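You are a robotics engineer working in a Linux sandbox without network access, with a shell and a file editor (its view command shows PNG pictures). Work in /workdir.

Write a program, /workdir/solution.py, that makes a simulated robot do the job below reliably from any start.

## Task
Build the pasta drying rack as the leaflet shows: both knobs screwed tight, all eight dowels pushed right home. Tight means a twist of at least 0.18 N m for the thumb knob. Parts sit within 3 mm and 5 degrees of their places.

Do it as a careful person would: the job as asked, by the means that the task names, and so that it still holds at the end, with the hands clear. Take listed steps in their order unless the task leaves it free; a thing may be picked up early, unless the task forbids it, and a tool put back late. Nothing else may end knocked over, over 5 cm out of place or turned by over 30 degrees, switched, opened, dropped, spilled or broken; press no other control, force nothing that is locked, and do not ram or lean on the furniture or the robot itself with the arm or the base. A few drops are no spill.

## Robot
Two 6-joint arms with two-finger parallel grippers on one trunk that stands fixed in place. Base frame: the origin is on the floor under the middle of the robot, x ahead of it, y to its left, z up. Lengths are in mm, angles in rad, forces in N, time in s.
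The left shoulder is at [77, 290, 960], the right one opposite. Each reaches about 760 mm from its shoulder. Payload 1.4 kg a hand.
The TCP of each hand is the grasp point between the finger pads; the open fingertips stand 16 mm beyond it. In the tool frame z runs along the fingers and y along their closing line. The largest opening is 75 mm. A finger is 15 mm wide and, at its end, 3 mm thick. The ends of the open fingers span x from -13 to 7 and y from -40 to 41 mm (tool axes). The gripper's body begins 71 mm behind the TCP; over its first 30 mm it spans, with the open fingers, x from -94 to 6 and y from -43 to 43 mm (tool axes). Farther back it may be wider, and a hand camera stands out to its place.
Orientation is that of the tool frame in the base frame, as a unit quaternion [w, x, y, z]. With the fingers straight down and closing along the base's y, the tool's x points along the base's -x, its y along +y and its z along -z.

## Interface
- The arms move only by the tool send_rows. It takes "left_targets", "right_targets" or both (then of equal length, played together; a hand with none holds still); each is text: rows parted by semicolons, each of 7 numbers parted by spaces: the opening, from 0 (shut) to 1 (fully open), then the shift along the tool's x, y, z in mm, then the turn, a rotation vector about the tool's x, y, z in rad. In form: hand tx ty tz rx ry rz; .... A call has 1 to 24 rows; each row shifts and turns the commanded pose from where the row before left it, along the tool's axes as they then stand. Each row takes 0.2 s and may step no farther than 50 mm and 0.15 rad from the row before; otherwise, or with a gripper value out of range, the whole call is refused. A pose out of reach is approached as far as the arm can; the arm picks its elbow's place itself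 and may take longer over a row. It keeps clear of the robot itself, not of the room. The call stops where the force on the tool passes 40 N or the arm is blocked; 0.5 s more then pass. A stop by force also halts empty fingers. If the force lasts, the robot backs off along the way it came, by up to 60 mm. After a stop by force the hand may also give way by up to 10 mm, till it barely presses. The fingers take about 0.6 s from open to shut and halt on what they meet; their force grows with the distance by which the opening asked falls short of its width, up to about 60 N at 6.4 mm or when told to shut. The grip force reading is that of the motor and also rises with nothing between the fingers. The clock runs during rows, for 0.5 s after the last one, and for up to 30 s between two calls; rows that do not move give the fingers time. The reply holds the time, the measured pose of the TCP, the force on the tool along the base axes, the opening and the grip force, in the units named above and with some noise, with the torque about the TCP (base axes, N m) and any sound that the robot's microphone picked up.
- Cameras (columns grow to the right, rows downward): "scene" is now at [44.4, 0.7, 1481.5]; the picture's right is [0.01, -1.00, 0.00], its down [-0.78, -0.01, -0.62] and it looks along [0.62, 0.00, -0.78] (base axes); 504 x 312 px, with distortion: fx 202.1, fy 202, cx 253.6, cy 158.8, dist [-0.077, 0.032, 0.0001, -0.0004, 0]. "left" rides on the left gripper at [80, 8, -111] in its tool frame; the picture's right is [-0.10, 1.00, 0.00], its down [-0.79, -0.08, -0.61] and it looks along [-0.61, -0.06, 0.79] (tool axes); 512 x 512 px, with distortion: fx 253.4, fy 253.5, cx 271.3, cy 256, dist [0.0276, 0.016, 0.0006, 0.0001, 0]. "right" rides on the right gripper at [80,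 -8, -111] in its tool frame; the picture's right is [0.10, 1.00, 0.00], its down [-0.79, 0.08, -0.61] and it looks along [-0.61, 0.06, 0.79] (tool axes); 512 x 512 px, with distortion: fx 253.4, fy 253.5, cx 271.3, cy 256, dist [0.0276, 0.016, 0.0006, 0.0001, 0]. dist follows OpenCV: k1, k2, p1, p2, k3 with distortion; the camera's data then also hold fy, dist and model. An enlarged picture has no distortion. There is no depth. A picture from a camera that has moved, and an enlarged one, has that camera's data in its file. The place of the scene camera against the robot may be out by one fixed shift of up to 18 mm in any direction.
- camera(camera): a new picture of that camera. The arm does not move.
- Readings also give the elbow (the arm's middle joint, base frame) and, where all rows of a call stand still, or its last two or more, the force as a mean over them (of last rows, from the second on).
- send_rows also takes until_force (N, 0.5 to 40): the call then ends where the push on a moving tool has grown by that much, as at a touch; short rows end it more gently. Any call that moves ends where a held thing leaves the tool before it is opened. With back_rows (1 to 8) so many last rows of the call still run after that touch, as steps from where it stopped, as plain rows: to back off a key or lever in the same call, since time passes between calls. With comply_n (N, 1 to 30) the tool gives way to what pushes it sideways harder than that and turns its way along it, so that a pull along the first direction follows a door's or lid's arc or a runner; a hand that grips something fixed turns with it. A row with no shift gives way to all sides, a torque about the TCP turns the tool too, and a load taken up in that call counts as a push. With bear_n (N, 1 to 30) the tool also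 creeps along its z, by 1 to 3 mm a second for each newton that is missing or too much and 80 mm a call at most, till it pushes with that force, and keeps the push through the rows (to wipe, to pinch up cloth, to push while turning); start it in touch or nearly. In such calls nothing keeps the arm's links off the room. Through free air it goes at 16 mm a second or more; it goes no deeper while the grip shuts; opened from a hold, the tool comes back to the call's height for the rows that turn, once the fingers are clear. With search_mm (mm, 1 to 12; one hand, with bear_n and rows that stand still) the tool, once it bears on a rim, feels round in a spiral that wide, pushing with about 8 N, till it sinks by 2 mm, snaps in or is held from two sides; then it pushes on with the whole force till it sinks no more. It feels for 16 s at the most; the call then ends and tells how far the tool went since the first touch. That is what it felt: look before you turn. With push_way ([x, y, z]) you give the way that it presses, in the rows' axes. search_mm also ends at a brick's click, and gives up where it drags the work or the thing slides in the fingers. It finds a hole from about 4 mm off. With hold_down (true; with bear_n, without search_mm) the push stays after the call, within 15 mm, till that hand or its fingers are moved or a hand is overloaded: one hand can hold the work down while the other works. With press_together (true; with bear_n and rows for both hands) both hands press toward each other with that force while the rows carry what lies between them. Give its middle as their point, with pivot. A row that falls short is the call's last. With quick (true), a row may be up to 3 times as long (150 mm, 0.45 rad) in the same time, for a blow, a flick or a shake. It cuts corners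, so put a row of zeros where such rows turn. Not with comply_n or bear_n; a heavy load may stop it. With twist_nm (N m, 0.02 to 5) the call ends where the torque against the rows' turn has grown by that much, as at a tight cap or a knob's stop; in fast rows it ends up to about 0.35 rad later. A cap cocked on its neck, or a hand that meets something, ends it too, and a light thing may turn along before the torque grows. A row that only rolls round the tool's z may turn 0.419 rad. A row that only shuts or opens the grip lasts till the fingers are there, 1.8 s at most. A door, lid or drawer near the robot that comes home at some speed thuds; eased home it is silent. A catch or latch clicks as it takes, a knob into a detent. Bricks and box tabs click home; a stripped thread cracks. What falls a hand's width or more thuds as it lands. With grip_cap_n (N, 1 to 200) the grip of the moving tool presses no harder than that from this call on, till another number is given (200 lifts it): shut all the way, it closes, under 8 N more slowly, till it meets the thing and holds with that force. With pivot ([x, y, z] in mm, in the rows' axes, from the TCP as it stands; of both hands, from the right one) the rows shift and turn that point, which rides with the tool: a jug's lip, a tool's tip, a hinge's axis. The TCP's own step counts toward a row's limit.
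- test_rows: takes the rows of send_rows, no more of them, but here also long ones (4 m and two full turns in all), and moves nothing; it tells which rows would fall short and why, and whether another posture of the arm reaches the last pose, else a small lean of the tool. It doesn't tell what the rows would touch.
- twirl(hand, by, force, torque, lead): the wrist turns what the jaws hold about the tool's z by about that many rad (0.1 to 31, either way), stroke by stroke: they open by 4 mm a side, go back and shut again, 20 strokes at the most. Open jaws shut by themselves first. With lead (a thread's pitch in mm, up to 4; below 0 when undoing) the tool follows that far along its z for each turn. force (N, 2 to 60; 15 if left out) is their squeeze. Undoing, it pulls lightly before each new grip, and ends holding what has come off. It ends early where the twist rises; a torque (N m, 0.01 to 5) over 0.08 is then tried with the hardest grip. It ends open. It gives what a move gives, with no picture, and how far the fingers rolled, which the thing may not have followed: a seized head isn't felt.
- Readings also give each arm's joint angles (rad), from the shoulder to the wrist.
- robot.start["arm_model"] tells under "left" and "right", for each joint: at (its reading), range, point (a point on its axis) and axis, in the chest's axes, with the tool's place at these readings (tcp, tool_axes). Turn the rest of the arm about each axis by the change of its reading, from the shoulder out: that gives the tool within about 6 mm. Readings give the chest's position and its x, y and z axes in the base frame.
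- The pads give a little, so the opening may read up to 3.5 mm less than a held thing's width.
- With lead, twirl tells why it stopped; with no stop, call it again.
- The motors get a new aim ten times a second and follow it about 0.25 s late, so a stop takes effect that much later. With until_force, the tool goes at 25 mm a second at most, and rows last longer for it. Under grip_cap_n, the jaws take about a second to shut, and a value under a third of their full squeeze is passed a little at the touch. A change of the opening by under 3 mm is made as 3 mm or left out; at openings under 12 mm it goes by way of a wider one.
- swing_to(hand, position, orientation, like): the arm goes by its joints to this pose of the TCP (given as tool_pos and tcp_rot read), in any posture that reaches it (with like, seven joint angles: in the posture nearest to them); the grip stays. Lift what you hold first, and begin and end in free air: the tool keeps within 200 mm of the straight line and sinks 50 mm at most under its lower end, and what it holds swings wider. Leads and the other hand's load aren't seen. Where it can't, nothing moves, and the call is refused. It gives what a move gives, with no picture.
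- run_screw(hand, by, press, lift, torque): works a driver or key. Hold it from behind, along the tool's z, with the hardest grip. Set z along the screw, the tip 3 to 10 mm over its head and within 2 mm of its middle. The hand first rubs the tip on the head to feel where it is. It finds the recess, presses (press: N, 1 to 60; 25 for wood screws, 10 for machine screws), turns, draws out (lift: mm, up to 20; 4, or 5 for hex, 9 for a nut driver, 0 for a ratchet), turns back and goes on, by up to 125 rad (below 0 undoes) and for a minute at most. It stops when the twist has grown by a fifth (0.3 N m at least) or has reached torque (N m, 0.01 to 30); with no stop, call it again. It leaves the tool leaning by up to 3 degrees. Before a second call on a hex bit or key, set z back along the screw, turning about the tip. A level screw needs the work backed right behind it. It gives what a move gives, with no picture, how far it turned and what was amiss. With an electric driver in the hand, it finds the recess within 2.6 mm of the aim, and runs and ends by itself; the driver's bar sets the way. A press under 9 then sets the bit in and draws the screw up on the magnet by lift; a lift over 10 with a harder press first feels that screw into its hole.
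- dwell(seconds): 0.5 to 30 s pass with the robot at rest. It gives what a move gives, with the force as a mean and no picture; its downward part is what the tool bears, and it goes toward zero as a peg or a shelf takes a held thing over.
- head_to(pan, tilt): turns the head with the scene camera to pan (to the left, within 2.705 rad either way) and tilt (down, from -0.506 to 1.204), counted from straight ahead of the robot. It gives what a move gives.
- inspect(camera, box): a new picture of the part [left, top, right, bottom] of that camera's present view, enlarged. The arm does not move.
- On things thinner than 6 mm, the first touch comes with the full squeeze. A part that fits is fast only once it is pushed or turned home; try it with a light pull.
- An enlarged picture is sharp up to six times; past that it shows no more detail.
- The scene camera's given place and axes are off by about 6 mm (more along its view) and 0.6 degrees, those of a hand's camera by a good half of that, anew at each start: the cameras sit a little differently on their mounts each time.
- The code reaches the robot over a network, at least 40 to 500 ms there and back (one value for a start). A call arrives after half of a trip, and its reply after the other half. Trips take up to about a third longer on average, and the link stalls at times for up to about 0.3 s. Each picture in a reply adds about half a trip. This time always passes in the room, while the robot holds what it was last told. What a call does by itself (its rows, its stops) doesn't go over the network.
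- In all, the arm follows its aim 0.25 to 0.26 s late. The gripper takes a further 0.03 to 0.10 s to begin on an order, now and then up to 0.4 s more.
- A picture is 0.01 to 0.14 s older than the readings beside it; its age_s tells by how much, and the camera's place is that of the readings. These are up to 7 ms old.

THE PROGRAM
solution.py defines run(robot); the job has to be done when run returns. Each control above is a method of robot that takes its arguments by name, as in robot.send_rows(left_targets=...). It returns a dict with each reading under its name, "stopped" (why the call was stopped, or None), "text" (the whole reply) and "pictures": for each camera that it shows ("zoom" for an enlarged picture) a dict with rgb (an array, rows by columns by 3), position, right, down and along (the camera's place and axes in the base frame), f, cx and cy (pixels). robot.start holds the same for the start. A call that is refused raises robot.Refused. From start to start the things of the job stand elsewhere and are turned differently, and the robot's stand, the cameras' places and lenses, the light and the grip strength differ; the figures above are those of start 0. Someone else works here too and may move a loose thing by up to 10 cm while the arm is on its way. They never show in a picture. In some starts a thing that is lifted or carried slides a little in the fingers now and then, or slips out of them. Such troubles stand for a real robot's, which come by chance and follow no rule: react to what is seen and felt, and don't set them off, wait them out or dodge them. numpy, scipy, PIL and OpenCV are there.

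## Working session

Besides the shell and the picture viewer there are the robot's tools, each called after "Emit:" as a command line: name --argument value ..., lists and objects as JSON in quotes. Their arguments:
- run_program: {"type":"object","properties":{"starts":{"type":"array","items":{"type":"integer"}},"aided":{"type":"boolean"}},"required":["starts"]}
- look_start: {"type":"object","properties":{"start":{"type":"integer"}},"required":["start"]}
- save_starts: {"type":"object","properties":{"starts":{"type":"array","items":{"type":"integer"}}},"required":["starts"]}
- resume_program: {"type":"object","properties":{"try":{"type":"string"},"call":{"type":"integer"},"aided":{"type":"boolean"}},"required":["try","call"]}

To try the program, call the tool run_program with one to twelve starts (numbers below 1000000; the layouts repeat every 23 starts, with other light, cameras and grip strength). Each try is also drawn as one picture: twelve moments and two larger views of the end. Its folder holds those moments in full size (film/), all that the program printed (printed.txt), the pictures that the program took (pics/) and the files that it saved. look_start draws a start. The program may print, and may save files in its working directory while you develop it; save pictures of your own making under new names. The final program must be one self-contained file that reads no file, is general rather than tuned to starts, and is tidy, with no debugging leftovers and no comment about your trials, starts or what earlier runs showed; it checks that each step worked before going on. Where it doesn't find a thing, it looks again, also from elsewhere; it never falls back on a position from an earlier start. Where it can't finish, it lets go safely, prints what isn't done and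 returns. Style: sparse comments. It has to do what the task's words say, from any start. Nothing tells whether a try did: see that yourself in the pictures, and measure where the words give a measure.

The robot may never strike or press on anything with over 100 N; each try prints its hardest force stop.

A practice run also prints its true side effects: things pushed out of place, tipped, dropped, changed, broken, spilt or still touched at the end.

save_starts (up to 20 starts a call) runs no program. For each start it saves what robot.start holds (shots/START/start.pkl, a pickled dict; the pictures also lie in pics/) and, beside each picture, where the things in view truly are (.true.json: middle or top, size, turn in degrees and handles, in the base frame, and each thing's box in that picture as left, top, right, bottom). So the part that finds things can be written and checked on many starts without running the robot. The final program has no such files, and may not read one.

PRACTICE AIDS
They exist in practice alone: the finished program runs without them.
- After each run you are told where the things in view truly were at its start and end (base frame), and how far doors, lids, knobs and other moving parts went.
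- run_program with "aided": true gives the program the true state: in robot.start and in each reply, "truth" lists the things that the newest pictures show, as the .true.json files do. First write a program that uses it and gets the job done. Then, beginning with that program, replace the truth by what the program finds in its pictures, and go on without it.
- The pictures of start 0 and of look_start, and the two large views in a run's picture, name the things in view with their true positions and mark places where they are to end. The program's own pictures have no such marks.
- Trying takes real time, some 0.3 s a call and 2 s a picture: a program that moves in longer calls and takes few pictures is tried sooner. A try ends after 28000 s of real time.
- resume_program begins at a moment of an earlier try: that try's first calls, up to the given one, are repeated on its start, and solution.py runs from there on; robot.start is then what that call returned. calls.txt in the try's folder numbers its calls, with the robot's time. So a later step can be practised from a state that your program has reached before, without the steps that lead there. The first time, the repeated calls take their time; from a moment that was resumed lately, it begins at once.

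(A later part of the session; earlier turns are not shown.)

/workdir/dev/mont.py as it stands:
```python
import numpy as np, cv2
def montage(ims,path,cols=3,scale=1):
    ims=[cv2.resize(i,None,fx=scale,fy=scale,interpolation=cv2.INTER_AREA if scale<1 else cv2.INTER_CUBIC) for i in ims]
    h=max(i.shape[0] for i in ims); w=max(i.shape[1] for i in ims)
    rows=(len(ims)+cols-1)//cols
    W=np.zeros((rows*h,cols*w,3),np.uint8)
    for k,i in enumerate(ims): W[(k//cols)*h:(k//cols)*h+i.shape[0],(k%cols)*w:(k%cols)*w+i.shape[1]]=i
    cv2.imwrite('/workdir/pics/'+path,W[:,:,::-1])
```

```bash
cd /workdir; cat src/e_* src/g_*
```

```text
from d_model import *

SAMPLE_PX = 7.0


def borne_out(samples, miss):
    return np.clip((samples["strength"] - 0.1) / 0.2, 0, 1) * (np.abs(miss) < 0.8 + 1.3 * samples["sigma"])


def agreement(report):
    """The share of all outlines in a fit's report that was found; 0 if too little was in view."""
    seen = sum(seen for _, seen in report.values())
    return sum(agree * seen for agree, seen in report.values()) / seen if seen > 8 else 0.0


class World:
    """What is known of the robot and the parts, and how pictures improve it."""

    def __init__(self, start):
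        self.filter = Filter()
        self.arms = {side: Arm(self.filter, start, side) for side in ("left", "right")}
        self.head = self.board = None
        self.bodies = []
        self.rng = np.random.default_rng(0)

    def add(self, name, shape, parent, local, sigmas):
        self.bodies.append(Body(self.filter, parent, local, sigmas, shape, name))
        return self.bodies[-1]

    def read(self, reply):
        for arm in self.arms.values():
            arm.read(reply)

    def occluders(self, camera, without=None):
        found = [(b.pose(), planes, -0.25) for b in self.bodies if b.known and b is not without for planes in b.shape.solids]
        for arm in self.arms.values():
            hand, rest = arm.solids()
            own = arm.camera is camera
            if arm is not without:
                found += [(X, planes, doubt if own else doubt + 2) for X, planes, doubt in hand + ([] if own else rest)]
        return found

    def hidden(self, eye, P, occluders):
        out = np.zeros(len(P), bool)
        for X, planes, grow in occluders:
            back = inv(X)
            out |= behind(apply(back, P), apply(back, eye), planes, grow)
        return out

    def samples(self, view, bodies):
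        """Visible outline samples of the bodies, with their rows in the filter."""
        camera = view.camera
        eye, C, camera_rows = camera.point(), camera.pose(), camera.jacobian()
        parts = []
        for k, body in enumerate(bodies):
            X = body.pose()
            local_eye = apply(inv(X), eye)
            near = max(min(box_distance(local_eye, np.eye(4), lo, hi) for lo, hi in body.shape.boxes), 90)
            edges = Edges(local_eye, SAMPLE_PX * near / view.f[0], -X[2, :3] * (body.parent is self.board))
            body.shape.outline(edges)
            if edges.rows:
                rows = np.vstack(edges.rows)
                rows = np.c_[apply(X, rows[:, :3]), rows[:, 3:6] @ X[:3, :3].T, rows[:, 6:9] @ X[:3, :3].T, rows[:, 9:],
                             np.full(len(rows), k), np.full(len(rows), edges.step)]
                parts.append(rows[view.shows(rows[:, :3])])
        rows = np.vstack(parts + [np.zeros((0, 13))])
        if not bodies[0].shape.exposed:
            rows = rows[~self.hidden(eye, rows[:, :3], self.occluders(camera))]
        P = rows[:, :3]
        uv, depth = view.project(P)
        along = (view.project(P + rows[:, 3:6] * 0.1)[0] - uv) * 10
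        normal = unit(along[:, ::-1] * [-1, 1])
        normal *= np.where(((view.project(P + rows[:, 6:9] * 0.1)[0] - uv) * normal).sum(1) > 0, -1, 1)[:, None]
        slope = np.stack([((view.project(P + e * 0.1)[0] - uv) * normal).sum(1) * 10 for e in np.eye(3)], 1)
        twist_rows, owner = np.c_[slope, np.cross(P, slope)], rows[:, 11].astype(int)
        H = np.zeros((len(P), len(self.filter.P)))
        for k in np.unique(owner):
            H[owner == k] = twist_rows[owner == k] @ (bodies[k].jacobian() - camera_rows)
        sigma = np.hypot(0.3, rows[:, 9] * view.f[0] / depth)
        share = np.minimum(np.linalg.norm(along, axis=1) * rows[:, 12] / SAMPLE_PX, 1)
        first = np.diff(rows[:, 10] + 1000 * owner, prepend=-1) != 0
        return {"uv": uv, "normal": normal, "H": H, "sigma": sigma, "share": share, "owner": owner, "first": first}

    def responses(self, view, bodies, s, reach):
        rise, score = np.zeros((2, len(s["uv"]), 2 * reach + 1), np.float32)
        for k in np.unique(s["owner"]):
            mine = s["owner"] == k
            rise[mine], score[mine] = view.profiles(s["uv"][mine], s["normal"][mine], reach, bodies[k].shape.colour)
        return rise, score

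    def search(self, views, bodies, root):
        """A wide search over the likeliest errors; returns the best one in units of the filter's root."""
        sets = [self.samples(view, bodies) for view in views]
        B = np.vstack([s["H"] for s in sets]) @ root
        if len(B) < 8:
            return np.zeros(len(root))
        share = np.concatenate([s["share"] for s in sets])
        _, size, axes = np.linalg.svd(B * np.sqrt(share / share.sum())[:, None], full_matrices=False)
        axes = axes[:int(np.clip((size > 0.35).sum(), 1, 12))]
        B = B @ axes.T
        typical = np.percentile(np.linalg.norm(B, axis=1), 85)
        if typical < 1.0:
            return np.zeros(len(root))
        reach = int(np.clip(3.2 * typical + 3, 6, 110))
        score = np.vstack([self.responses(view, bodies, s, reach)[1] for view, s in zip(views, sets)])
        score *= (score >= cv2.dilate(score, np.ones((1, 3)))) * share[:, None]
        keep = self.rng.permutation(len(B))[:450]
        B, score, rows = B[keep], score[keep], np.arange(len(keep))
        worth = np.clip(share.sum() / 1.5, 12, 90) / share[keep].sum()
        best, width = np.zeros((1, len(axes))), 1.3
        for _ in range(9):
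            blur = max(typical * width * 0.17, 1.0)
            offsets = np.arange(-int(2.5 * blur), int(2.5 * blur) + 1)
            field = np.zeros_like(score)
            for k in offsets[::max(1, int(blur / 4))]:
                wide = cv2.dilate(score, np.ones((1, max(1, int(blur / 4)) | 1))) if blur >= 8 else score
                np.maximum(field, np.roll(wide, k, 1) * np.float32(np.exp(-0.5 * (k / blur) ** 2)), out=field)
            field[:, [0, -1]] = 0
            step = self.rng.standard_normal((1200, len(axes))) * width * self.rng.uniform(0.3, 1.2, (1200, 1))
            step *= self.rng.random(step.shape) < 0.7
            tried = np.vstack([best, best[self.rng.integers(len(best), size=1200)] + step])
            at = np.clip(tried @ B.T + reach + 0.5, 0, 2 * reach).astype(int)
            merit = field[rows, at].sum(1) * worth - 0.3 * (tried ** 2).sum(1)
            best, width = tried[np.argsort(-merit)[:12]], max(width * 0.62, 0.7 / typical)
        return best[0] @ axes

    def matches(self, view, bodies, reach):
        """Samples with the offset of the nearest good edge and its strength."""
        s = self.samples(view, bodies)
        rise, score = self.responses(view, bodies, s, reach + 1)
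        offsets = np.arange(-reach, reach + 1)
        peak = (rise[:, 1:-1] >= rise[:, :-2]) & (rise[:, 1:-1] > rise[:, 2:])
        merit = peak * score[:, 1:-1] * np.exp(-0.5 * (offsets / np.hypot(0.45 * reach, s["sigma"])[:, None]) ** 2)
        at, rows = merit.argmax(1), np.arange(len(merit))
        a, b, c = rise[rows, at], rise[rows, at + 1], rise[rows, at + 2]
        s["offset"] = offsets[at] + np.clip(0.5 * (a - c) / np.minimum(a - 2 * b + c, -1e-6), -0.5, 0.5)
        s["strength"] = score[rows, at + 1] * (merit[rows, at] > 0)
        return s

    def solve(self, views, bodies):
        root = self.filter.root()
        total = self.search(views, bodies, root)
        self.filter.correct(root @ total)
        for reach, slack in ((5, 1.5), (4, 0.8), (3, 0.3), (3, 0.0)):
            sets = [self.matches(view, bodies, reach) for view in views]
            s = {key: np.concatenate([one[key] for one in sets]) for key in sets[0]}
            B, step = s["H"] @ root, np.zeros(len(root))
            rows, starts = np.c_[B, s["offset"]], np.flatnonzero(s["first"])
            for _ in range(3):
                miss = (s["offset"] - B @ step) / (s["sigma"] + slack)
                weight = 0.25 * s["share"] * np.clip(s["strength"] / 0.5, 0, 1) ** 2 / s["sigma"] ** 2 / (1 + (miss / 1.8) ** 2) ** 2
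                # The samples of one edge share a bias as large as their own error.
                pull = np.add.reduceat(rows * weight[:, None], starts)
                give = 1 / (np.add.reduceat(weight, starts) + 1 / s["sigma"][starts] ** 2)
                normal = (rows.T * weight) @ rows - (pull.T * give) @ pull
                A = np.eye(len(root)) + normal[:-1, :-1]
                step = np.linalg.solve(A, normal[:-1, -1] - total)
            self.filter.correct(root @ step)
            total += step
        good = borne_out(s, s["offset"] - B @ step)
        seen = np.bincount(s["owner"], s["share"], len(bodies))
        agree = np.bincount(s["owner"], s["share"] * good, len(bodies)) / np.maximum(seen, 1e-6)
        return root @ np.linalg.solve(A, root.T), dict(zip(bodies, zip(agree, seen))), np.linalg.norm(total)

    def fit(self, views, bodies=None, least=0.45):
        """Fits the model to pictures of one moment. Returns (share of outline found, samples in view) for each body."""
        bodies = [b for b in bodies or self.bodies if b.known and b.shape.colour and views]
        before, report = self.filter.snapshot(), {}
        while bodies:
            P, verdict, self.surprise = self.solve(views, bodies)
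            report.update(verdict)
            doubtful = [b for b in bodies if verdict[b][0] < least and verdict[b][1] > 3]
            if not doubtful:
                self.filter.P = P
                break
            self.filter.restore(before)
            worst = min(verdict[b][0] for b in doubtful)
            bodies = [b for b in bodies if verdict[b][1] > 0 and not (b in doubtful and verdict[b][0] < worst + 0.15)]
        return report

    def support(self, views, body, way, unseen=0.0):
        """How well the pictures bear out those edges that tell a body's place along one of its own directions, 0 to 1."""
        sets = [self.matches(view, [body], 3) for view in views]
        s = {key: np.concatenate([one[key] for one in sets]) for key in sets[0]}
        telling = s["share"] * (s["H"][:, body.index][:, :3] @ way) ** 2
        return telling @ borne_out(s, s["offset"]) / telling.sum() if telling.sum() > 1 else unseen

    def fit_best(self, views, bodies, changes, edge=3.0, lead=0.02, judge=None):
        """Fits after each of the changes and keeps the best outcome; a later one has to be clearly better."""
        before, best = self.filter.snapshot(), None
        for change in changes:
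            self.filter.restore(before)
            change()
            report = self.fit(views, bodies)
            merit = judge() if judge else sum((agree - 0.5) * seen for agree, seen in report.values())
            if best is None or merit > best[0] + edge + lead * abs(best[0]):
                best = merit, report, self.filter.snapshot()
        self.filter.restore(best[2])
        return best[1]

    def fit_along(self, views, body, reach):
        """Tries other places along a long part if little else than its long edges agrees. Returns a report if it does."""
        along = body.shape.along
        if along is None or not views or self.support(views, body, along, 1.0) > 0.62:
            return {}

        def slide(distance):
            body.correct(np.r_[along * distance, 0, 0, 0])
            body.loosen(spread(0.3 + 4 * along, 0.2) * bool(distance))

        return self.fit_best(views, [body], [lambda d=d: slide(d) for d in sorted(range(-reach, reach + 1, 9), key=abs)], 6.0)
from f_find import *

JOINT_COST = np.array([450, 450, 330, 200, 170, 110.0])
ELBOW_ROOM = 18.0


class Trouble(Exception):
    """A step did not work out."""


class NoWay(Trouble):
    """An arm cannot get past what is round it."""


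class Moved(Trouble):
    """A part has been found again, but somewhere else than planned for."""


class Room:
    """What one arm has to keep clear of."""

    def __init__(self, world, arm, ignore=(), width=None, keep_off=(), alone=False):
        self.arm, self.width = arm, arm.width if width is None else width
        known = [b for b in world.bodies if b.known and b not in ignore]
        load = lambda a: np.vstack([np.zeros((0, 4))] + [
            np.c_[apply(inv(a.pose()) @ b.pose(), b.shape.balls()[:, :3]), b.shape.balls()[:, 3]] for b in known if b.carried_by(a)])
        self.load = load(arm)
        loose = [b for b in known if not any(b.carried_by(a) for a in world.arms.values())]
        self.boxes = [(b.pose(), lo, hi) for b in loose for lo, hi in b.shape.boxes] + [(np.eye(4), *box) for box in TRUNK]
        if world.board is not None:
            B, edge = world.board.pose(), BOARD[1] / 2 + 10
            self.boxes += [(B, np.array(lo, float), np.array(hi, float)) for lo, hi in (
                ((-280, -900, -60), (900, 900, -BOARD[2])), ((240, -900, -60), (900, 900, 330)),
                ((-200, edge, -60), (900, 900, 45)), ((-200, -900, -60), (900, -edge, 45)))]
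        other = next(a for a in world.arms.values() if a is not arm)
        postures = [other.true_q()] + [other.ik(X)[0] for X in keep_off]
        centres, radii = other.balls(postures, other.width, load(other))
        self.other = centres.reshape(-1, 3), np.tile(radii, len(postures)) + ELBOW_ROOM
        self.alone = alone

    def clearance(self, Q):
        centres, radii = self.arm.balls(Q, self.width, self.load)
        low, high = centres.min((0, 1)) - 110, centres.max((0, 1)) + 110
        least = np.full(len(centres), 60.0)
        for X, lo, hi in self.boxes:
            box = apply(X, corners(lo, hi))
            if (box.max(0) > low).all() and (box.min(0) < high).all():
                least = np.minimum(least, (box_distance(centres, X, lo, hi) - radii).min(1))
        near = ((self.other[0] > low - 50) & (self.other[0] < high + 50)).all(1)
        if near.any() and not self.alone:
            there, size = self.other[0][near], self.other[1][near]
            for k in range(0, len(centres), 64):
                apart = cdist(centres[k:k + 64].reshape(-1, 3), there) - size
                least[k:k + 64] = np.minimum(least[k:k + 64], (apart.min(1).reshape(-1, len(radii)) - radii).min(1))
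        return least

    def route(self, start, goal, rng, wanted=22.0):
        """Way points in joint space: a lazy shortest path through postures drawn between the two."""
        arm, ends = self.arm, np.array([start, goal])
        at_ends = self.clearance(ends)
        length = lambda d: np.linalg.norm(d * JOINT_COST, axis=-1)

        def free(Q):
            need = np.min([np.minimum(c - 1.5 + 0.12 * length(Q - q), wanted) for c, q in zip(at_ends, ends)], 0)
            return self.clearance(Q) >= need

        def passable(a, b):
            Q = np.linspace(a, b, int(length(b - a) / 14) + 2)
            return free(Q[::4]).all() and free(Q).all()

        if passable(start, goal):
            return ends
        for count, scatter in ((50, 0.2), (120, 0.35), (200, 0.5)):
            lifted = [arm.ik(shift(0, 0, up) @ arm.fk(q) @ shift(0, 0, -back))
                      for q in ends for up in (0, 30, 70, 130, 200) for back in (0, 50, 120) if up or back]
            t = rng.random((count, 1))
            Q = start + (goal - start) * t + rng.standard_normal((count, 6)) * scatter - [0, 0.7 * scatter, 0, 0, 0, 0]
            Q = np.vstack([q for q, margin in lifted if margin > 0.03] + [Q])
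            Q = Q[(np.abs(arm.ik(arm.frames(Q)[:, 5] @ arm.tool)[0] - Q).max(1) < 0.01)
                  & (arm.ik(arm.frames(Q)[:, 5] @ arm.tool)[1] > 0.05)]
            Q = np.vstack([ends, Q[free(Q)]])
            cost, checked = length(Q[:, None] - Q[None]) + 40, set()
            for _ in range(250):
                far, before = dijkstra(cost, indices=0, return_predecessors=True)
                if not np.isfinite(far[1]):
                    break
                path = [1]
                while path[0]:
                    path.insert(0, before[path[0]])
                for i, j in zip(path, path[1:]):
                    if (i, j) not in checked and not passable(Q[i], Q[j]):
                        cost[i, j] = cost[j, i] = np.inf
                        break
                    checked.add((i, j))
                else:
                    return Q[path]
        if wanted > 10:
            return self.route(start, goal, rng, 8.0)
        raise NoWay(f"no clear way for the {arm.side} arm")


class Driver:
    """Moves the arms in terms of where the hands truly are, and takes pictures."""

    def __init__(self, robot):
        self.robot, self.world, self.reply = robot, World(robot.start), robot.start
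        self.left, self.right = self.world.arms["left"], self.world.arms["right"]
        self.frames = {side: robot.start["pictures"][side] for side in ("left", "right", "scene")}

    @property
    def board(self):
        return self.world.board

    def call(self, name, **arguments):
        try:
            reply = getattr(self.robot, name)(**arguments)
        except self.robot.Refused as refusal:
            raise Trouble(f"the robot refused {name}: {refusal}") from refusal
        if "left_tool_pos" in reply:
            self.reply = reply
            self.world.read(reply)
        return reply

    def other(self, arm):
        return self.left if arm is self.right else self.right

    def room(self, arm, **options):
        return Room(self.world, arm, **options)

    def force(self, arm):
        return np.array(self.reply.get(arm.side + "_mean force") or self.reply[arm.side + "_ft_force"])

    def play(self, arm, aims):
        """Sends aims, one to a row. Returns why the robot stopped, if it did."""
        aims = [X for A, B in zip([arm.aim] + aims, aims) for X in self.steps(A, B, 48.0, 0.145)]
        for first in range(0, len(aims), 24):
            rows = []
            for X in aims[first:first + 24]:
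                step = inv(arm.aim) @ X
                d, w = step[:3, 3].round(1), rotvec(step[:3, :3]).round(3)
                rows.append(" ".join(f"{v:.3f}" for v in (arm.opening, *d, *w)))
                arm.aim = arm.aim @ pose(rot(w), d)
            reply = self.call("send_rows", **{arm.side + "_targets": ";".join(rows)})
            stopped = reply["stopped"] or ("out of reach" if "out of reach" in reply["text"] else None)
            if stopped:
                arm.aim, arm.in_step = arm.read_pose, False
            self.mind_grips()
            if stopped:
                return stopped
        return None

    def mind_grips(self):
        for arm in (self.left, self.right):
            body = arm.held
            if body is not None and arm.width < arm.grasp * 0.5:
                self.slipped(arm, body)
                raise Trouble(f"the {body.name} slipped from the grip")

    def slipped(self, arm, body):
        arm.held = None
        self.lose(body)

    def lose(self, body):
        body.attach(self.board)
        body.known = body.fitted = False

    def resync(self, arm):
        """Gives the robot the aim as a whole, since it takes a new one of its own when it stops short."""
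        x, y, z, w = Rotation.from_matrix(arm.aim[:3, :3]).as_quat()
        try:
            self.call("swing_to", hand=arm.side, position=arm.aim[:3, 3].tolist(), orientation=[w, x, y, z],
                      like=self.reply[arm.side + "_joint angles"])
            arm.in_step = True
        except Trouble:
            pass

    def effort(self, arm, q, pushes=()):
        """Joint torques that bear what the hand holds and give these (force, point) pushes."""
        move = arm.fk(q) @ inv(arm.pose())
        weights = [(EZ * b.shape.weight, apply(move, b.point(*b.shape.middle))) for b in self.world.bodies if b.parent is arm]
        return sum((arm.torques(q, force, point) for force, point in weights + list(pushes)), np.zeros(6))

    def offset(self, arm, q, pushes=()):
        effort = self.effort(arm, q, pushes)
        return effort / STIFFNESS - arm.errors(q, -effort)

    def aim_for(self, arm, X, pushes=()):
        """The pose to ask for so that the hand truly gets to X and pushes there."""
        q, _ = arm.ik(X)
        return arm.as_read(q + self.offset(arm, q, pushes)) @ inv(arm.fk(q)) @ X

    def steps(self, A, B, pace, turn=0.13):
        d, w = gap(A, B)
        n = int(max(1, np.ceil(np.linalg.norm(d) / pace), np.ceil(np.linalg.norm(w) / turn)))
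        return [between(A, B, (k + 1) / n) for k in range(n)]

    def line(self, arm, X, pace=25.0):
        return self.play(arm, self.steps(arm.aim, self.aim_for(arm, X), pace))

    def nudge(self, arm, d, w=(0, 0, 0), pace=10.0):
        """Moves the aim by a shift and a turn in base axes."""
        X = arm.pose()
        step = inv(X) @ pose(rot(w) @ X[:3, :3], X[:3, 3] + d)
        return self.play(arm, self.steps(arm.aim, arm.aim @ step, pace))

    def settle(self, arm, X, within=0.7, point=(0, 0, 0), tries=4):
        """Works off what friction leaves between the hand and X; point is the place in the hand that matters."""
        for _ in range(tries):
            d, w = gap(arm.pose(), X)
            if np.linalg.norm(apply(X, point) - apply(arm.pose(), point)) < within and np.linalg.norm(w) < 0.8 * DEG * within:
                return
            if np.linalg.norm(d) > 12:
                raise Trouble(f"the {arm.side} hand is held up")
            self.nudge(arm, d * 0.7, w * 0.7)

    def travel(self, arm, X, opening=None, ignore=(), pace=42.0):
        goal, margin = arm.ik(X)
        if margin < -0.02:
            raise Trouble(f"out of the {arm.side} arm's reach")
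        arm.opening = arm.opening if opening is None else opening / FULL_OPEN
        room = self.room(arm, ignore=ignore, width=max(arm.width, opening or 0))
        way = room.route(arm.true_q(), goal, self.world.rng)
        Q = np.vstack([np.linspace(a, b, 60) for a, b in zip(way, way[1:])])
        poses = inv(arm.stand()) @ arm.frames(Q + np.linspace(self.offset(arm, Q[0]), self.offset(arm, Q[-1]), len(Q)))[:, 5] @ arm.tool
        poses[0] = arm.aim
        moves = [gap(A, B) for A, B in zip(poses, poses[1:])]
        done = np.r_[0, np.cumsum([max(np.linalg.norm(d) / pace, np.linalg.norm(w) / 0.135) for d, w in moves])]
        n = int(np.ceil(done[-1] + 1.2))
        speeds = np.ones(n)
        speeds[[0, -1]] = 0.4
        marks = np.interp(np.cumsum(speeds) / speeds.sum() * done[-1], done, np.arange(len(done)))
        aims = [between(poses[min(int(m), len(poses) - 2)], poses[min(int(m), len(poses) - 2) + 1], m - min(int(m), len(poses) - 2))
                for m in marks]
        stopped = self.play(arm, aims)
        d, w = gap(arm.pose(), X)
        if not arm.in_step or np.linalg.norm(d) > 12 or np.linalg.norm(w) > 2.5 * DEG:
            self.resync(arm)
        if np.linalg.norm(gap(arm.pose(), X)[0]) > 22:
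            raise Trouble(f"the {arm.side} arm did not arrive: {stopped}")

    def grip(self, arm, width, then=()):
        arm.opening = width / FULL_OPEN
        return self.play(arm, [arm.aim, *then])

    def view(self, camera, points=None, border=25.0):
        """A picture, enlarged round the points if there are any; None if they lie outside it."""
        if points is None:
            self.frames[camera.name] = picture = self.call("camera", camera=camera.name)["pictures"][camera.name]
        else:
            whole = View(self.frames[camera.name], camera)
            uv, depth = whole.project(np.atleast_2d(points))
            if depth.min() < 20 or not whole.shows(np.atleast_2d(points)).any():
                return None
            uv = np.clip(uv, 0, whole.size)
            need = uv.max(0) - uv.min(0) + 2 * border * whole.f[0] / depth.min()
            half = whole.size / 2 * np.clip((need / whole.size).max(), 1 / 6, 1)
            middle = np.clip((uv.max(0) + uv.min(0)) / 2, half, whole.size - half)
            box = [int(round(v)) for v in np.r_[middle - half, middle + half]]
            picture = self.call("inspect", camera=camera.name, box=box)["pictures"]["zoom"]
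        if camera.parent is not None:
            camera.parent.read_camera(picture)
        return View(picture, camera)
```

```bash
cd /workdir; cat dev/dbg.py dev/driver.txt dev/driver_drop.txt dev/build.py; grep -n "" runs/060_start408/log.txt | grep -B25 -A5 "TROUBLE Trouble('the rack is not" | cut -c1-220 | head -70
```

```text
VERBOSE=False
import re,sys,pickle,time,os,glob,traceback; sys.path.insert(0,'/workdir/src')
import importlib
last=sorted(glob.glob('/workdir/src/[a-z]_*.py'))[-1]
globals().update({k:v for k,v in vars(importlib.import_module(os.path.basename(last)[:-3])).items() if not k.startswith('__')})
from mont import montage
np.set_printoptions(precision=2,suppress=True,linewidth=200)
def overlay(w,view,bodies=None):
    bodies=[b for b in bodies or w.bodies if b.known and b.shape.colour]
    im=view.rgb.astype(np.uint8).copy()
    s=w.matches(view,bodies,3)
    for u,o,st,sg in zip(s['uv'],s['offset'],s['strength'],s['sigma']):
        ok=st>.2 and abs(o)<0.8+1.3*sg
        cv2.circle(im,tuple((u*16).astype(int).tolist()),14,(0,255,0) if ok else (255,0,255),-1,cv2.LINE_AA,4)
    return im
CENTRE={'post':(0,0,112),'knob':(0,0,8.5),'board':(0,0,2)}
def compare(job,names=None):
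    out=[]
    for b in job.world.bodies:
        if not b.shape.colour or not b.known or (names and b.name not in names): continue
        c=b.point(*CENTRE.get(b.name,(0,0,0)))
        ts=[t for t in job.truth.values() if t['name'].endswith(b.name)]
        if ts:
            t=min(ts,key=lambda t:np.linalg.norm(c-t['centre']))
            out.append('%s %s'%(b.name,np.round(c-t['centre'],1)))
    print('  est-true:',' '.join(out))
def watch(job,pics=True,fits=True):
    """Logs fits, calls and overlays of a job."""
    job.truth={}; job.count=0; job.nfit=0; t0=time.time()
    os.makedirs('ov',exist_ok=True)
    fit=job.world.fit; call=job.call
    def call2(name,**k):
        r=call(name,**k); job.count+=1
        if r.get('truth') is not None and 'pictures' in r and r['pictures']:
            if job.truth_clock!=job.reply['clock']: job.truth={}
            job.truth_clock=job.reply['clock']
            for t in r['truth']: job.truth[t['name'],tuple(t['centre'])]=t
        if any(w in r.get('text','') for w in ('thud','click','crack','sound')): print('  [%d] HEARD'%job.count,[l for l in r['text'].split('\n') if any(w in l for w in ('thud','click','crack','sound'))])
        if r.get('stopped'): print('  [%d] STOPPED'%job.count,r['stopped'])
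        if name in ('send_rows','swing_to'):
            odd=[l for l in r['text'].split('\n') if l.strip() and not l.startswith(('left_','right_','chest','head','clock','truth'))]
            a=job.world.arms[k.get('hand') or ('left' if 'left_targets' in k else 'right')]
            d,w=gap(a.read_pose,a.aim)
            if VERBOSE or any(re.search('short|reach|limit|clear|block|stop',l) for l in odd) or np.linalg.norm(d)>16: print('  [%d] TEXT'%job.count,a.side,'lag',d.round(1),(w/DEG).round(1),'q',a.q.round(2),odd)
        return r
    def fit2(views,bodies=None,*a):
        t=time.time(); rep=fit(views,bodies,*a); job.nfit+=1
        if fits: print('  fit%d [%d] %s t=%.0f (%.1fs) s=%.1f'%(job.nfit,job.count,'+'.join(v.camera.name[0]+'%.0f'%(v.f[0]/250) for v in views),job.reply['clock'],time.time()-t,job.world.surprise),' '.join('%s:%.2f/%d'%(b.name[:2],a,n) for b,(a,n) in rep.items() if n>2))
        if pics:
            for i,v in enumerate(views): cv2.imwrite('ov/%03d_%d.jpg'%(job.nfit,i),overlay(job.world,v,bodies)[:,:,::-1],[1,92])
        return rep
    job.truth_clock=-1; job.call=call2; job.world.fit=fit2; job.world.surprise=0
def arms(job):
    for a in (job.left,job.right):
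        sd=np.sqrt(np.diag(job.world.filter.P))
        print('  ',a.side,a.value[:3],a.value[3:14]/DEG,'sd',sd[a.index][:3],sd[a.index][3:14]/DEG,'cam',a.camera.value[:3,3],sd[a.camera.index][:3],a.camera.cast)
def save(job,name):
    """Checkpoint for resume_program."""
    d={k:v for k,v in job.__dict__.items() if k not in ('robot','call')}
    fit=job.world.__dict__.pop('fit')
    os.makedirs('/workdir/ck',exist_ok=True)
    pickle.dump(d,open('/workdir/ck/%s.pkl'%name,'wb'))
    job.world.fit=fit
    print('CHECKPOINT',name,'call',job.count,'t',job.reply['clock'])
def load(cls,robot,name,**k):
    job=cls.__new__(cls); job.__dict__.update(pickle.load(open('/workdir/ck/%s.pkl'%name,'rb'))); job.robot=robot
    c,n=job.count,job.nfit
    print('LOADED',name,'call',c,'t',job.reply['clock'],'robot t',robot.start.get('clock'))
    watch(job,**k); job.count,job.nfit=c,n
    return job
def st(job,a,tag=''):
    r=job.reply
    print('  [%d] %s pos'%(job.count,tag),a.pose()[:3,3],'lag',gap(a.read_pose,a.aim)[0],gap(a.read_pose,a.aim)[1]/DEG,'F',job.force(a),'M',r[a.side+'_moment'],'w',a.width,r[a.side+'_finger_force'])
def say(job):
    print('   >>',' | '.join(l for l in job.reply['text'].split('\n') if not l.startswith(('left_','right_','chest','head'))))
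def tofile():
    sys.stdout=open('log.txt','w',buffering=1)
def steps(job):
    """Logs each step with a checkpoint before it."""
    def wrap_step(name):
        method=getattr(type(job),name)
        def step(*a):
            own={k:job.__dict__.pop(k) for k in STEPS}
            d={k:v for k,v in job.__dict__.items() if k not in ('robot','call','feed','cpu')}
            fit=job.world.__dict__.pop('fit'); pickle.dump(d,open('ck%d.pkl'%job.count,'wb')); job.world.fit=fit
            job.__dict__.update(own)
            print('STEP',name,[x for x in a if not isinstance(x,Body)],'call',job.count,'t %.0f'%job.reply['clock'],'real %.0f'%(time.time()-T0))
            try:
                r=method(job,*a)
                if name=='look_over': verdict(job,'LOOK')
                return r
            except SETBACKS:
                print('   at',' < '.join('%s:%d'%(f.name,f.lineno) for f in traceback.extract_tb(sys.exc_info()[2])[::-1][:5]),'call',job.count); raise
        return step
    T0=time.time()
    for name in STEPS: setattr(job,name,wrap_step(name))
STEPS=('set_post','set_beam','set_knob','set_dowel','recover','confirm','look_over','straighten')
def resume(robot,run,call,**k):
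    job=Job.__new__(Job); job.__dict__.update(pickle.load(open(glob.glob('/workdir/runs/%s*/ck%d.pkl'%(run,call))[0],'rb'))); job.robot=robot; job.feed=None
    if 'board' in job.__dict__: job.world.board=job.__dict__.pop('board')
    for b in job.world.bodies:
        if b.shape is not None: b.shape=type(b.shape)()
    if 'askew' not in job.__dict__:
        job.askew=[]; job.offsets={}; job.nudges=Counter(); job.engaged=None; job.first_views=job.__dict__.get('first_views',[])
        for d in job.dowels:
            if d.fitted:
                S=job.seats[d]; new=job.dowel_seat(round(S[0,3]),np.sign(S[1,3])); U=inv(S)@new
                d.relabel(U); job.seats[d]=new; job.holds[d]=(job.holds[d][0],inv(U)@job.holds[d][1])
    if isinstance(job.tight,set): job.tight={k:0 for k in job.tight}
    job.askew=list(job.askew); job.offsets=job.__dict__.get('offsets',{})
    c,n=job.count,job.nfit
    print('LOADED call',c,'t',job.reply['clock'],'robot t',robot.start.get('clock'))
    watch(job,**k); job.count,job.nfit=c,n; steps(job)
    return job
class Done(BaseException): pass
def drops(job,plan):
    """plan: list of (name, fraction of the way to the seat, or None to skip); opens the fingers behind the job's back."""
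    plan=list(plan); arrive=Feed.arrive
    def arrive2(self,*w):
        hit=next((p for p in plan if p[0]==self.body.name),None)
        def play2(arm,aims):
            if arm is not self.arm or len(aims)<3: return Job.play(job,arm,aims)
            del job.play; b=arm.held; k=int(round(len(aims)*hit[1])); aims=aims+[aims[-1]]*max(0,k+4-len(aims))
            if k: job.play(arm,aims[:k])
            print('DROP',b.name,hit[1],'at',b.point(*b.shape.middle),'call',job.count)
            arm.opening=(arm.width+10)/75; job.play(arm,aims[k:k+2]); arm.opening=0
            try: return job.play(arm,aims[k+2:])
            finally:
                job.view(job.world.head)
                print('DROP  width',arm.width,[(t['centre'],t['yaw'],t['tilt']) for t in job.truth.values() if t['name'].endswith(b.name) and (b.name!='dowel' or abs(t['centre'][2]-766)>1 and t['centre'][2]<940)],'foot',job.foot.point().round())
        if hit:
            plan.remove(hit)
            if hit[1] is not None: job.play=play2
        try: return arrive(self,*w)
        finally: job.__dict__.pop('play',None)
    Feed.arrive=arrive2
def shorten(job,skip=(),until=None):
    """Leaves out steps whose words hold one of these."""
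    full=Job.to_do
    Job.to_do=lambda self:[s for s in full(self) if not any(w in s[0] for w in skip)]
def along():
    fa=World.fit_along
    def fit_along(self,views,body,reach):
        t=time.time(); X=body.pose(); s=self.support(views,body,body.shape.along,1.0) if views and body.shape.along is not None else 1
        r=fa(self,views,body,reach)
        if s<0.75: print('ALONG',body.name,reach,'support %.2f'%s,'-> %.2f'%self.support(views,body,body.shape.along,1.0),'moved',(inv(X)@body.pose())[:3,3].round(1),'%.1fs'%(time.time()-t))
        return r
    World.fit_along=fit_along
def start_number(): return int(re.search(r'start(\d+)',os.getcwd()).group(1))
def whole(robot,job=None,plan=(),skip=(),**k):
    tofile(); trace(); along()
    try:
        if job is None:
            job=Job(robot); watch(job,**k); steps(job); job.prepare(); compare(job); arms(job)
        else: job=job()
        if plan: drops(job,plan)
        if skip: shorten(job,skip)
        job.build(); job.report(); print('FINISHED call',job.count,'t',job.reply['clock']); verdict(job)
    except Exception: traceback.print_exc(file=sys.stdout)
    sys.stdout.flush(); sys.stdout=sys.__stdout__
    print(''.join(l for l in open('log.txt') if l.startswith(('DROP','TROUBLE','The rack','Not done','FINISHED','Traceback')) or 'STOPPED' in l or 'Error' in l))
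def fs(f,tag=''):
    a=f.arm; j=f.job
    print('  [%d] %s out %.1f dist %.1f aside'%(j.count,tag,f.out,f.distance()),f.aside().round(1),'ang',(f.miss()[1]/DEG).round(1),'trim',f.trim[:3].round(1),(f.trim[3:]/DEG).round(1),'F',j.force(a),'w %.1f'%a.width)
def trace():
    lk=Feed.look
    def look(self,*a,**k):
        try: lk(self,*a,**k)
        finally:
            print('   look dist %.1f aside'%self.distance(),self.aside().round(1),'doubt %.2f'%self.doubt(),'in hand',self.body.value[:3,3].round(1),(rotvec(self.body.value[:3,:3])/DEG).round(1))
    Feed.look=look
    mv=Feed.move
    def move(self,out,force=0.0,*a,**k):
        r=mv(self,out,force,*a,**k); fs(self,'F%g'%force); return r
    Feed.move=move
def truth(job,names):
    job.view(job.world.head); compare(job,names)
    print('  true:',[(t['name'][-5:],t['centre'],t['yaw'],t['tilt']) for t in job.truth.values() if t['name'].split()[-1] in names])

def verdict(job,tag='FINISHED'):
    job.view(job.world.head); T=list(job.truth.values()); g=lambda n:[t for t in T if t['name'].endswith(n)]
    if not g('beam') or not all(d.fitted for d in job.dowels): return
    c=np.array(g('beam')[0]['centre']); R=job.beam.pose()[:3,:3]
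    D=np.array(sorted([R.T@(np.array(t['centre'])-c) for t in g('dowel')],key=lambda p:(p[1]<0,-p[0])))
    if len(D)!=8: print(tag,'truth dowels',D); return
    E=np.c_[D[:,0]-HOLES*2,np.abs(D[:,1])-77,D[:,2]]
    order=sorted(job.dowels,key=lambda d:(job.seats[d][1,3]<0,-job.seats[d][0,3]))
    print(tag,'truth lean',(c-g('foot')[0]['centre'])[:2],'knobs z',[t['centre'][2] for t in g('knob')],'side',E[:,0].round(1),'out',E[:,1].round(),'z',E[:,2].round())
    if tag=='LOOK': print('LOOK  est. lean %.1f'%job.beam.value[1,3],'side',np.array([d.value[0,3]-job.seats[d][0,3] for d in order]).round(1),'yaws',[t['yaw'] for t in sorted(g('dowel'),key=lambda t:((R.T@(np.array(t['centre'])-c))[1]<0,-t['centre'][0]))],g('beam')[0]['yaw'])
import sys; sys.path.insert(0,'/workdir/dev')
from dbg import *
def run(robot): whole(robot)
import sys; sys.path.insert(0,'/workdir/dev')
from dbg import *
def run(robot):
    n=start_number(); rng=np.random.default_rng(n)
    f=lambda: round(float(rng.choice([rng.uniform(0.1,0.95),1.0],p=[0.8,0.2])),2)
    plan=[('post',None)]*int(rng.integers(2))+[('post',f())]*(n%2)+[('beam',f()),('beam',f())]
    whole(robot,plan=plan,skip=('a knob','dowel','last look'))
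import glob,re,sys,ast
DOC='''"""Builds the pasta drying rack: two posts, the beam, two knobs, then four dowels from each side."""\n'''
out=[]
for f in sorted(glob.glob('/workdir/src/[a-z]_*.py')):
    s=open(f).read()
    s=re.sub(r'^from [a-z]_\w+ import \*\n','',s,flags=re.M)
    s=re.sub(r"^ *print\('(   |TROUBLE).*\n",'',s,flags=re.M)
    out.append(s.strip('\n'))
s=DOC+'\n\n\n'.join(out)+'\n'
ast.parse(s)
open(sys.argv[1] if len(sys.argv)>1 else '/workdir/solution.py','w').write(s)
print(len(s.split('\n')),'lines;',[l.strip() for l in s.split('\n') if 'print(' in l])
297:   look dist 0.0 aside [-0.5  0.5  0. ] doubt 0.57 in hand [133.5  -0.3  48.8] [  -0.  -108.6   -0.1]
298:  fit194 [220] r1 t=251 (0.0s) s=0.4 po:0.98/56
299:  fit195 [220] r1 t=251 (0.1s) s=0.5 po:0.97/56
300:  fit196 [222] r1 t=253 (0.2s) s=0.5 po:0.95/56
301:  fit197 [222] r1 t=253 (0.1s) s=0.7 po:0.98/56
302:  fit198 [224] r1 t=255 (0.1s) s=0.4 po:0.93/56
303:  fit199 [224] r1 t=255 (0.1s) s=0.7 po:0.95/56
304:  fit200 [226] r1 t=256 (0.0s) s=0.4 po:0.95/56
305:  fit201 [226] r1 t=256 (0.1s) s=0.7 po:0.96/56
306:  fit202 [228] r1 t=258 (0.1s) s=0.6 po:0.98/56
307:  fit203 [228] r1 t=258 (0.1s) s=0.6 po:0.98/56
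308:  fit204 [230] s5+r1 t=258 (0.2s) s=0.0 
309:  fit205 [230] s5+r1 t=258 (0.1s) s=0.0 
310:  fit206 [230] s5+r1 t=258 (0.1s) s=0.0 
311:   look dist 3.1 aside [-0.2 -0.2  0. ] doubt 4.20 in hand [132.7  -0.3  50.3] [  -0.  -109.2   -0.1]
312:  [231] F0 out -3.0 dist 0.8 aside [-0.8  0.8  0. ] ang [-0.2  0.5  0.2] trim [0. 0. 0.] [0. 0. 0.] F [-3.5 -4.8 -0.8] w 23.2
313:  [232] F0 out -6.0 dist 0.6 aside [-1.   0.9  0. ] ang [-0.1  0.5  0.2] trim [0. 0. 0.] [0. 0. 0.] F [-3.5 -3.7  0.6] w 23.2
314:  [233] TEXT right lag [ -8.8  -5.2 -28. ] [-3.3  3.7  0.8] q [ 0.82  0.85  1.4  -0.24  2.31  0.33] ["right joints allow a turn about the tool's z of: [1.745, -2.443]"]
315:  [233] F3.5 out -1.4 dist 0.1 aside [-0.3 -0.3  0. ] ang [-0.2  0.1  0. ] trim [0. 0. 0.] [0. 0. 0.] F [2.  2.4 3.3] w 23.2
316:  [234] F0 out -1.4 dist 1.3 aside [-0.9  0.4  0. ] ang [-0.1  0.3  0.2] trim [0. 0. 0.] [0. 0. 0.] F [-3.1 -3.3 -0.3] w 23.2
317:  fit207 [237] s5+r1+r3 t=264 (0.1s) s=0.0 
318:  fit208 [237] s5+r1+r3 t=264 (0.3s) s=0.0 
319:  fit209 [237] s5+r1+r3 t=264 (0.1s) s=0.0 
320:   look dist 1.2 aside [-0.2  0.1  0. ] doubt 4.21 in hand [132.7  -0.3  50.3] [  -0.  -109.2   -0.1]
321:   at look:63 < look:168 < press_home:162 < slide_foot:230 < set_post:241 call 237
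322:TROUBLE Trouble('the rack is not where it should be')
323:STEP recover [False] call 237 t 264 real 374
324:  [238] F0 out 5.2 dist 3.6 aside [-0.9  0.9  0. ] ang [0.1 0.1 0.3] trim [0. 0. 0.] [0. 0. 0.] F [-1.9 -2.5 -2. ] w 23.2
325:  [239] F0 out 9.2 dist 5.0 aside [-0.8  1.   0. ] ang [ 0.3 -0.   0.3] trim [0. 0. 0.] [0. 0. 0.] F [-4.9 -5.5 -4.4] w 23.2
326:  [240] F0 out 13.2 dist 8.9 aside [-0.7  1.1  0. ] ang [0.1 0.  0.3] trim [0. 0. 0.] [0. 0. 0.] F [ 6.   6.9 -4.1] w 23.2
327:  [241] F0 out 17.2 dist 10.8 aside [-0.8  1.2  0. ] ang [ 0.2 -0.   0.2] trim [0. 0. 0.] [0. 0. 0.] F [ 1.1 -0.5 -2.1] w 23.2
```

```bash
cd /workdir; sed -n 225,300p runs/060_start408/log.txt | cut -c1-200; cat dev/show.py; cd dev; python3 show.py 060_start408 192 204 207
```

```text
   plan right post [641.98 -57.57 750.83] [ -3.   0. 142.] [ 0.95  0.   -0.31] 1
  fit159 [157] r1+s5 t=183 (0.7s) s=0.9 bo:1.00/40 fo:1.00/23 po:0.99/111
  fit160 [157] r1+s5 t=183 (0.3s) s=0.8 bo:1.00/40 fo:1.00/23 po:0.96/110
  fit161 [157] r1+s5 t=183 (0.3s) s=0.8 bo:1.00/40 fo:1.00/23 po:0.97/110
  fit162 [157] r1+s5 t=183 (0.3s) s=0.8 bo:1.00/40 fo:1.00/23 po:0.97/110
  fit163 [166] s4+r1+l2 t=196 (0.4s) s=0.9 fo:0.99/56
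  fit164 [166] s4+r1+l2 t=196 (0.4s) s=0.6 fo:1.00/56
  fit165 [166] s4+r1+l2 t=196 (0.5s) s=0.5 fo:1.00/56
  fit166 [166] s4+r1+l2 t=196 (0.6s) s=0.9 po:0.94/167
  fit167 [166] s4+r1+l2 t=196 (0.6s) s=0.7 po:0.93/167
  fit168 [166] s4+r1+l2 t=196 (0.6s) s=0.5 po:0.93/167
   look dist 46.9 aside [-1.5  4.1  0. ] doubt 1.21 in hand [133.6  -0.4  48.3] [  -0.8 -108.5    0.4]
  fit169 [170] s4+r1+r2+l4 t=196 (0.2s) s=1.8 fo:0.77/192
  fit170 [170] s4+r1+r2+l4 t=196 (0.2s) s=0.9 fo:0.77/195
  fit171 [170] s4+r1+r2+l4 t=196 (0.3s) s=0.4 fo:0.76/195
  fit172 [170] s4+r1+r2+l4 t=196 (0.2s) s=1.0 po:0.96/276
  fit173 [170] s4+r1+r2+l4 t=196 (0.3s) s=0.8 po:0.96/276
   look dist 46.7 aside [-1.9  4.2  0. ] doubt 1.07 in hand [133.4  -0.4  48.8] [  -0.2 -108.7   -0.1]
  fit174 [175] s4+r1+r2+l5 t=204 (0.4s) s=1.0 fo:0.85/144
  fit175 [175] s4+r1+r2+l5 t=204 (0.3s) s=1.1 fo:0.83/144
  fit176 [175] s4+r1+r2+l5 t=204 (0.2s) s=1.1 fo:0.83/144
  fit177 [175] s4+r1+r2+l5 t=204 (0.2s) s=1.9 po:0.96/316
  fit178 [175] s4+r1+r2+l5 t=204 (0.2s) s=0.8 po:0.95/314
   look dist 46.8 aside [-1.8  3.1  0. ] doubt 0.60 in hand [133.4  -0.4  48.9] [  -0.2 -108.6   -0.1]
  [176] F0 out 38.0 dist 37.3 aside [-0.1  2.5  0. ] ang [ 0.3 -0.1 -0. ] trim [0. 0. 0.] [0. 0. 0.] F [-1.1 -1.   1.1] w 23.2
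  [177] F0 out 36.0 dist 36.4 aside [0.4 2.2 0. ] ang [ 0.3 -0.1 -0. ] trim [-0.   0.9  0. ] [ 0.1 -0.  -0. ] F [-2.1 -3.  -0.2] w 23.2
  [178] F0 out 34.0 dist 34.9 aside [0.2 1.5 0. ] ang [ 0.2 -0.1 -0.2] trim [0.1 1.6 0. ] [ 0.2 -0.  -0. ] F [-1.8 -2.   0.2] w 23.2
  [179] F0 out 32.0 dist 32.6 aside [0.3 1.5 0. ] ang [ 0.3 -0.2 -0. ] trim [0.1 2.2 0. ] [ 0.3 -0.1 -0.1] F [-0.4 -1.  -0.1] w 23.2
  [180] F0 out 30.0 dist 30.2 aside [0.4 0.3 0. ] ang [-0.1 -0.3  0.1] trim [0.3 2.7 0. ] [ 0.4 -0.2 -0.1] F [-1.  -1.5  0.1] w 23.2
  [181] F0 out 28.0 dist 30.1 aside [-0.9 -2.5 -0. ] ang [-0.4  0.2  0. ] trim [0.4 2.8 0. ] [ 0.3 -0.3 -0.1] F [8.2 7.4 0.2] w 23.2
  [182] F0 out 26.0 dist 28.9 aside [-1.8 -2.3 -0. ] ang [-0.5  0.4 -0.1] trim [0.1 1.9 0. ] [ 0.2 -0.2 -0.1] F [ 7.3  7.8 -0.8] w 23.2
  [183] F0 out 24.0 dist 25.7 aside [ 0.3 -0.3 -0. ] ang [-0.2 -0.   0.2] trim [-0.5  1.1  0. ] [ 0.  -0.1 -0.1] F [-3.9 -4.2 -0.7] w 23.2
  fit179 [187] s5+r1+r2+l5 t=215 (0.2s) s=0.6 fo:0.86/124
  fit180 [187] s5+r1+r2+l5 t=215 (0.2s) s=0.6 fo:0.86/124
  fit181 [187] s5+r1+r2+l5 t=215 (0.2s) s=0.5 fo:0.86/124
  fit182 [187] s5+r1+r2+l5 t=215 (0.2s) s=0.7 po:0.94/353
  fit183 [187] s5+r1+r2+l5 t=215 (0.3s) s=0.7 po:0.96/353
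   look dist 25.4 aside [ 0.5 -1.  -0. ] doubt 0.67 in hand [133.4  -0.3  49. ] [  -0.1 -108.7   -0.1]
  [188] F0 out 22.8 dist 27.2 aside [-0.9 -1.5 -0. ] ang [-0.3  0.2  0.1] trim [-0.4  0.9  0. ] [-0.  -0.1 -0.1] F [ 5.9  8.3 -0.6] w 23.2
  [189] F0 out 21.6 dist 23.9 aside [ 0.5 -0.5 -0. ] ang [-0.1  0.   0. ] trim [-0.6  0.6  0. ] [-0.1 -0.  -0. ] F [-6.2 -6.5  0. ] w 23.2
  [190] F0 out 20.4 dist 23.4 aside [ 0.1 -0.3 -0. ] ang [-0.1  0.  -0.1] trim [-0.5  0.5  0. ] [-0.1 -0.  -0. ] F [2.2 1.5 1.3] w 23.2
  [191] F0 out 19.2 dist 23.4 aside [-0.4 -0.4 -0. ] ang [-0.1  0.1  0. ] trim [-0.5  0.4  0. ] [-0.1 -0.  -0.1] F [-0.3  0.5 -0.2] w 23.2
  [192] F0 out 18.0 dist 21.8 aside [-0.  -1.3 -0. ] ang [-0.2  0.1 -0.1] trim [-0.6  0.3  0. ] [-0.1  0.  -0. ] F [ 6.   6.  -0.5] w 23.2
  [193] F0 out 16.8 dist 19.8 aside [ 0.7 -0.4 -0. ] ang [-0.1 -0.1  0. ] trim [-0.6  0.  -0. ] [-0.2  0.  -0.1] F [ 1.3  0.6 -0.1] w 23.2
  [194] F0 out 14.8 dist 19.6 aside [-0.5 -0.5 -0. ] ang [-0.2  0.2  0.1] trim [-0.6  0.  -0. ] [-0.2  0.  -0.1] F [0.9 1.9 1. ] w 23.2
  [195] F0 out 12.8 dist 18.2 aside [0.4 0.  0. ] ang [-0.1  0.1  0. ] trim [-0.6  0.  -0. ] [-0.2  0.  -0.1] F [ 1.5 -0.1  0.7] w 23.2
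  [196] F0 out 10.8 dist 16.9 aside [ 0.3 -0.2 -0. ] ang [-0.1  0.2 -0. ] trim [-0.6  0.  -0. ] [-0.2  0.  -0.1] F [ 0.3 -0.1  1. ] w 23.2
  [197] F0 out 8.8 dist 16.1 aside [-0.1  0.4  0. ] ang [0.1 0.2 0.2] trim [-0.6  0.  -0. ] [-0.2  0.  -0.1] F [-0.1 -2.   0.2] w 23.2
  [198] F0.4 out 12.1 dist 15.3 aside [-0.2 -0.1 -0. ] ang [-0.   0.2  0. ] trim [-0.5 -0.2 -0. ] [-0.2  0.  -0.1] F [-2.  -2.7 -0.3] w 23.2
  [199] F0.8 out 11.3 dist 13.7 aside [-0.3  1.   0. ] ang [0.  0.  0.1] trim [-0.5 -0.  -0. ] [-0.2  0.  -0.1] F [-2.2 -2.4 -0.1] w 23.2
  [200] F1.2 out 9.7 dist 9.5 aside [0.3 1.1 0. ] ang [ 0.  -0.   0.2] trim [-0.4 -0.5 -0. ] [-0.2  0.  -0.1] F [0.8 0.  0.2] w 23.2
  [201] F0 out 8.0 dist 10.2 aside [-0.1  0.4  0. ] ang [-0.   0.1  0.2] trim [-0.9 -1.1 -0. ] [-0.2  0.  -0.1] F [ 4.7  5.3 -1.5] w 23.2
  fit184 [205] s5+r1+r3+l6 t=231 (0.2s) s=0.9 fo:0.80/103
  fit185 [205] s5+r1+r3+l6 t=231 (0.2s) s=0.8 fo:0.86/103
  fit186 [205] s5+r1+r3+l6 t=231 (0.2s) s=0.7 fo:0.87/103
  fit187 [205] s5+r1+r3+l6 t=231 (0.2s) s=0.7 po:0.92/335
  fit188 [205] s5+r1+r3+l6 t=231 (0.2s) s=0.4 po:0.92/337
   look dist 9.4 aside [0.1 0.6 0. ] doubt 0.74 in hand [133.4  -0.3  49.1] [  -0.  -108.7   -0.1]
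  [206] F0 out 5.0 dist 8.4 aside [-0.8  1.   0. ] ang [0.  0.3 0.1] trim [-0.9 -1.1 -0. ] [-0.2  0.  -0.1] F [-7.  -7.8  0.3] w 23.2
  [207] F0 out 2.0 dist 7.1 aside [-0.2  1.   0. ] ang [0.  0.1 0.1] trim [-0.9 -1.1 -0. ] [-0.2  0.  -0.1] F [-1.  -1.1  0. ] w 23.2
  [208] F0 out -1.0 dist 4.6 aside [-0.3  1.1  0. ] ang [0.1 0.1 0.2] trim [-0.9 -1.1 -0. ] [-0.2  0.  -0.1] F [0.3 0.2 0.6] w 23.2
  [209] F0 out -4.0 dist 1.5 aside [-0.1  1.2  0. ] ang [0.1 0.1 0.2] trim [-0.9 -1.1 -0. ] [-0.2  0.  -0.1] F [-0.3 -1.3  0. ] w 23.2
  [210] F0 out -7.0 dist -0.2 aside [-0.8  1.1  0. ] ang [0.1 0.1 0.2] trim [-0.9 -1.1 -0. ] [-0.2  0.  -0.1] F [-0.8  0.3  1.2] w 23.2
  [211] TEXT right lag [ -9.6  -5.4 -28.8] [-3.3  3.8  0.8] q [ 0.79  0.94  1.24 -0.16  2.35  0.35] ["right joints allow a turn about the tool's z of: [1.571, -2.443]"]
  [211] F3.5 out -2.2 dist -0.3 aside [-0.9  0.1  0. ] ang [-0.1  0.2  0.1] trim [-0.9 -1.1 -0. ] [-0.2  0.  -0.1] F [0.9 1.  3.3] w 23.2
  [212] F0 out -1.8 dist 0.6 aside [-1.1  1.4  0. ] ang [0.  0.3 0.2] trim [-0.9 -1.1 -0. ] [-0.2  0.  -0.1] F [ 0.2 -0.1 -1.9] w 23.2
  fit189 [216] s5+r1+r3+l6 t=242 (0.5s) s=0.7 fo:0.92/97
  fit190 [216] s5+r1+r3+l6 t=242 (0.5s) s=0.5 fo:0.91/97
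  fit191 [216] s5+r1+r3+l6 t=242 (0.5s) s=0.5 fo:0.91/97
  fit192 [216] s5+r1+r3+l6 t=242 (0.6s) s=0.8 po:0.90/331
  fit193 [216] s5+r1+r3+l6 t=242 (0.7s) s=0.3 po:0.88/331
ALONG post 36 support 0.75 -> 0.75 moved [0. 0. 0.] 0.4s
   look dist 0.0 aside [-0.5  0.5  0. ] doubt 0.57 in hand [133.5  -0.3  48.8] [  -0.  -108.6   -0.1]
  fit194 [220] r1 t=251 (0.0s) s=0.4 po:0.98/56
  fit195 [220] r1 t=251 (0.1s) s=0.5 po:0.97/56
  fit196 [222] r1 t=253 (0.2s) s=0.5 po:0.95/56
import sys,glob,cv2
from mont import montage
run=sorted(glob.glob("/workdir/runs/%s*"%sys.argv[1]))[0]
fs=[]
for a in sys.argv[2:]:
    if a.startswith('p'): fs+=sorted(glob.glob(run+'/pics/%03d_*.png'%int(a[1:])))
    elif '_' in a: n,i=a.split('_'); fs+=glob.glob(run+'/ov/%03d_%s.jpg'%(int(n),i))
    else: fs+=sorted(glob.glob(run+'/ov/%03d_*.jpg'%int(a)))
print([f.split('/')[-1] for f in fs])
montage([cv2.imread(f)[:,:,::-1] for f in fs],'m.png',3 if len(fs)!=4 else 2)
['192_0.jpg', '192_1.jpg', '192_2.jpg', '192_3.jpg', '204_0.jpg', '204_1.jpg', '207_0.jpg', '207_1.jpg', '207_2.jpg']
```

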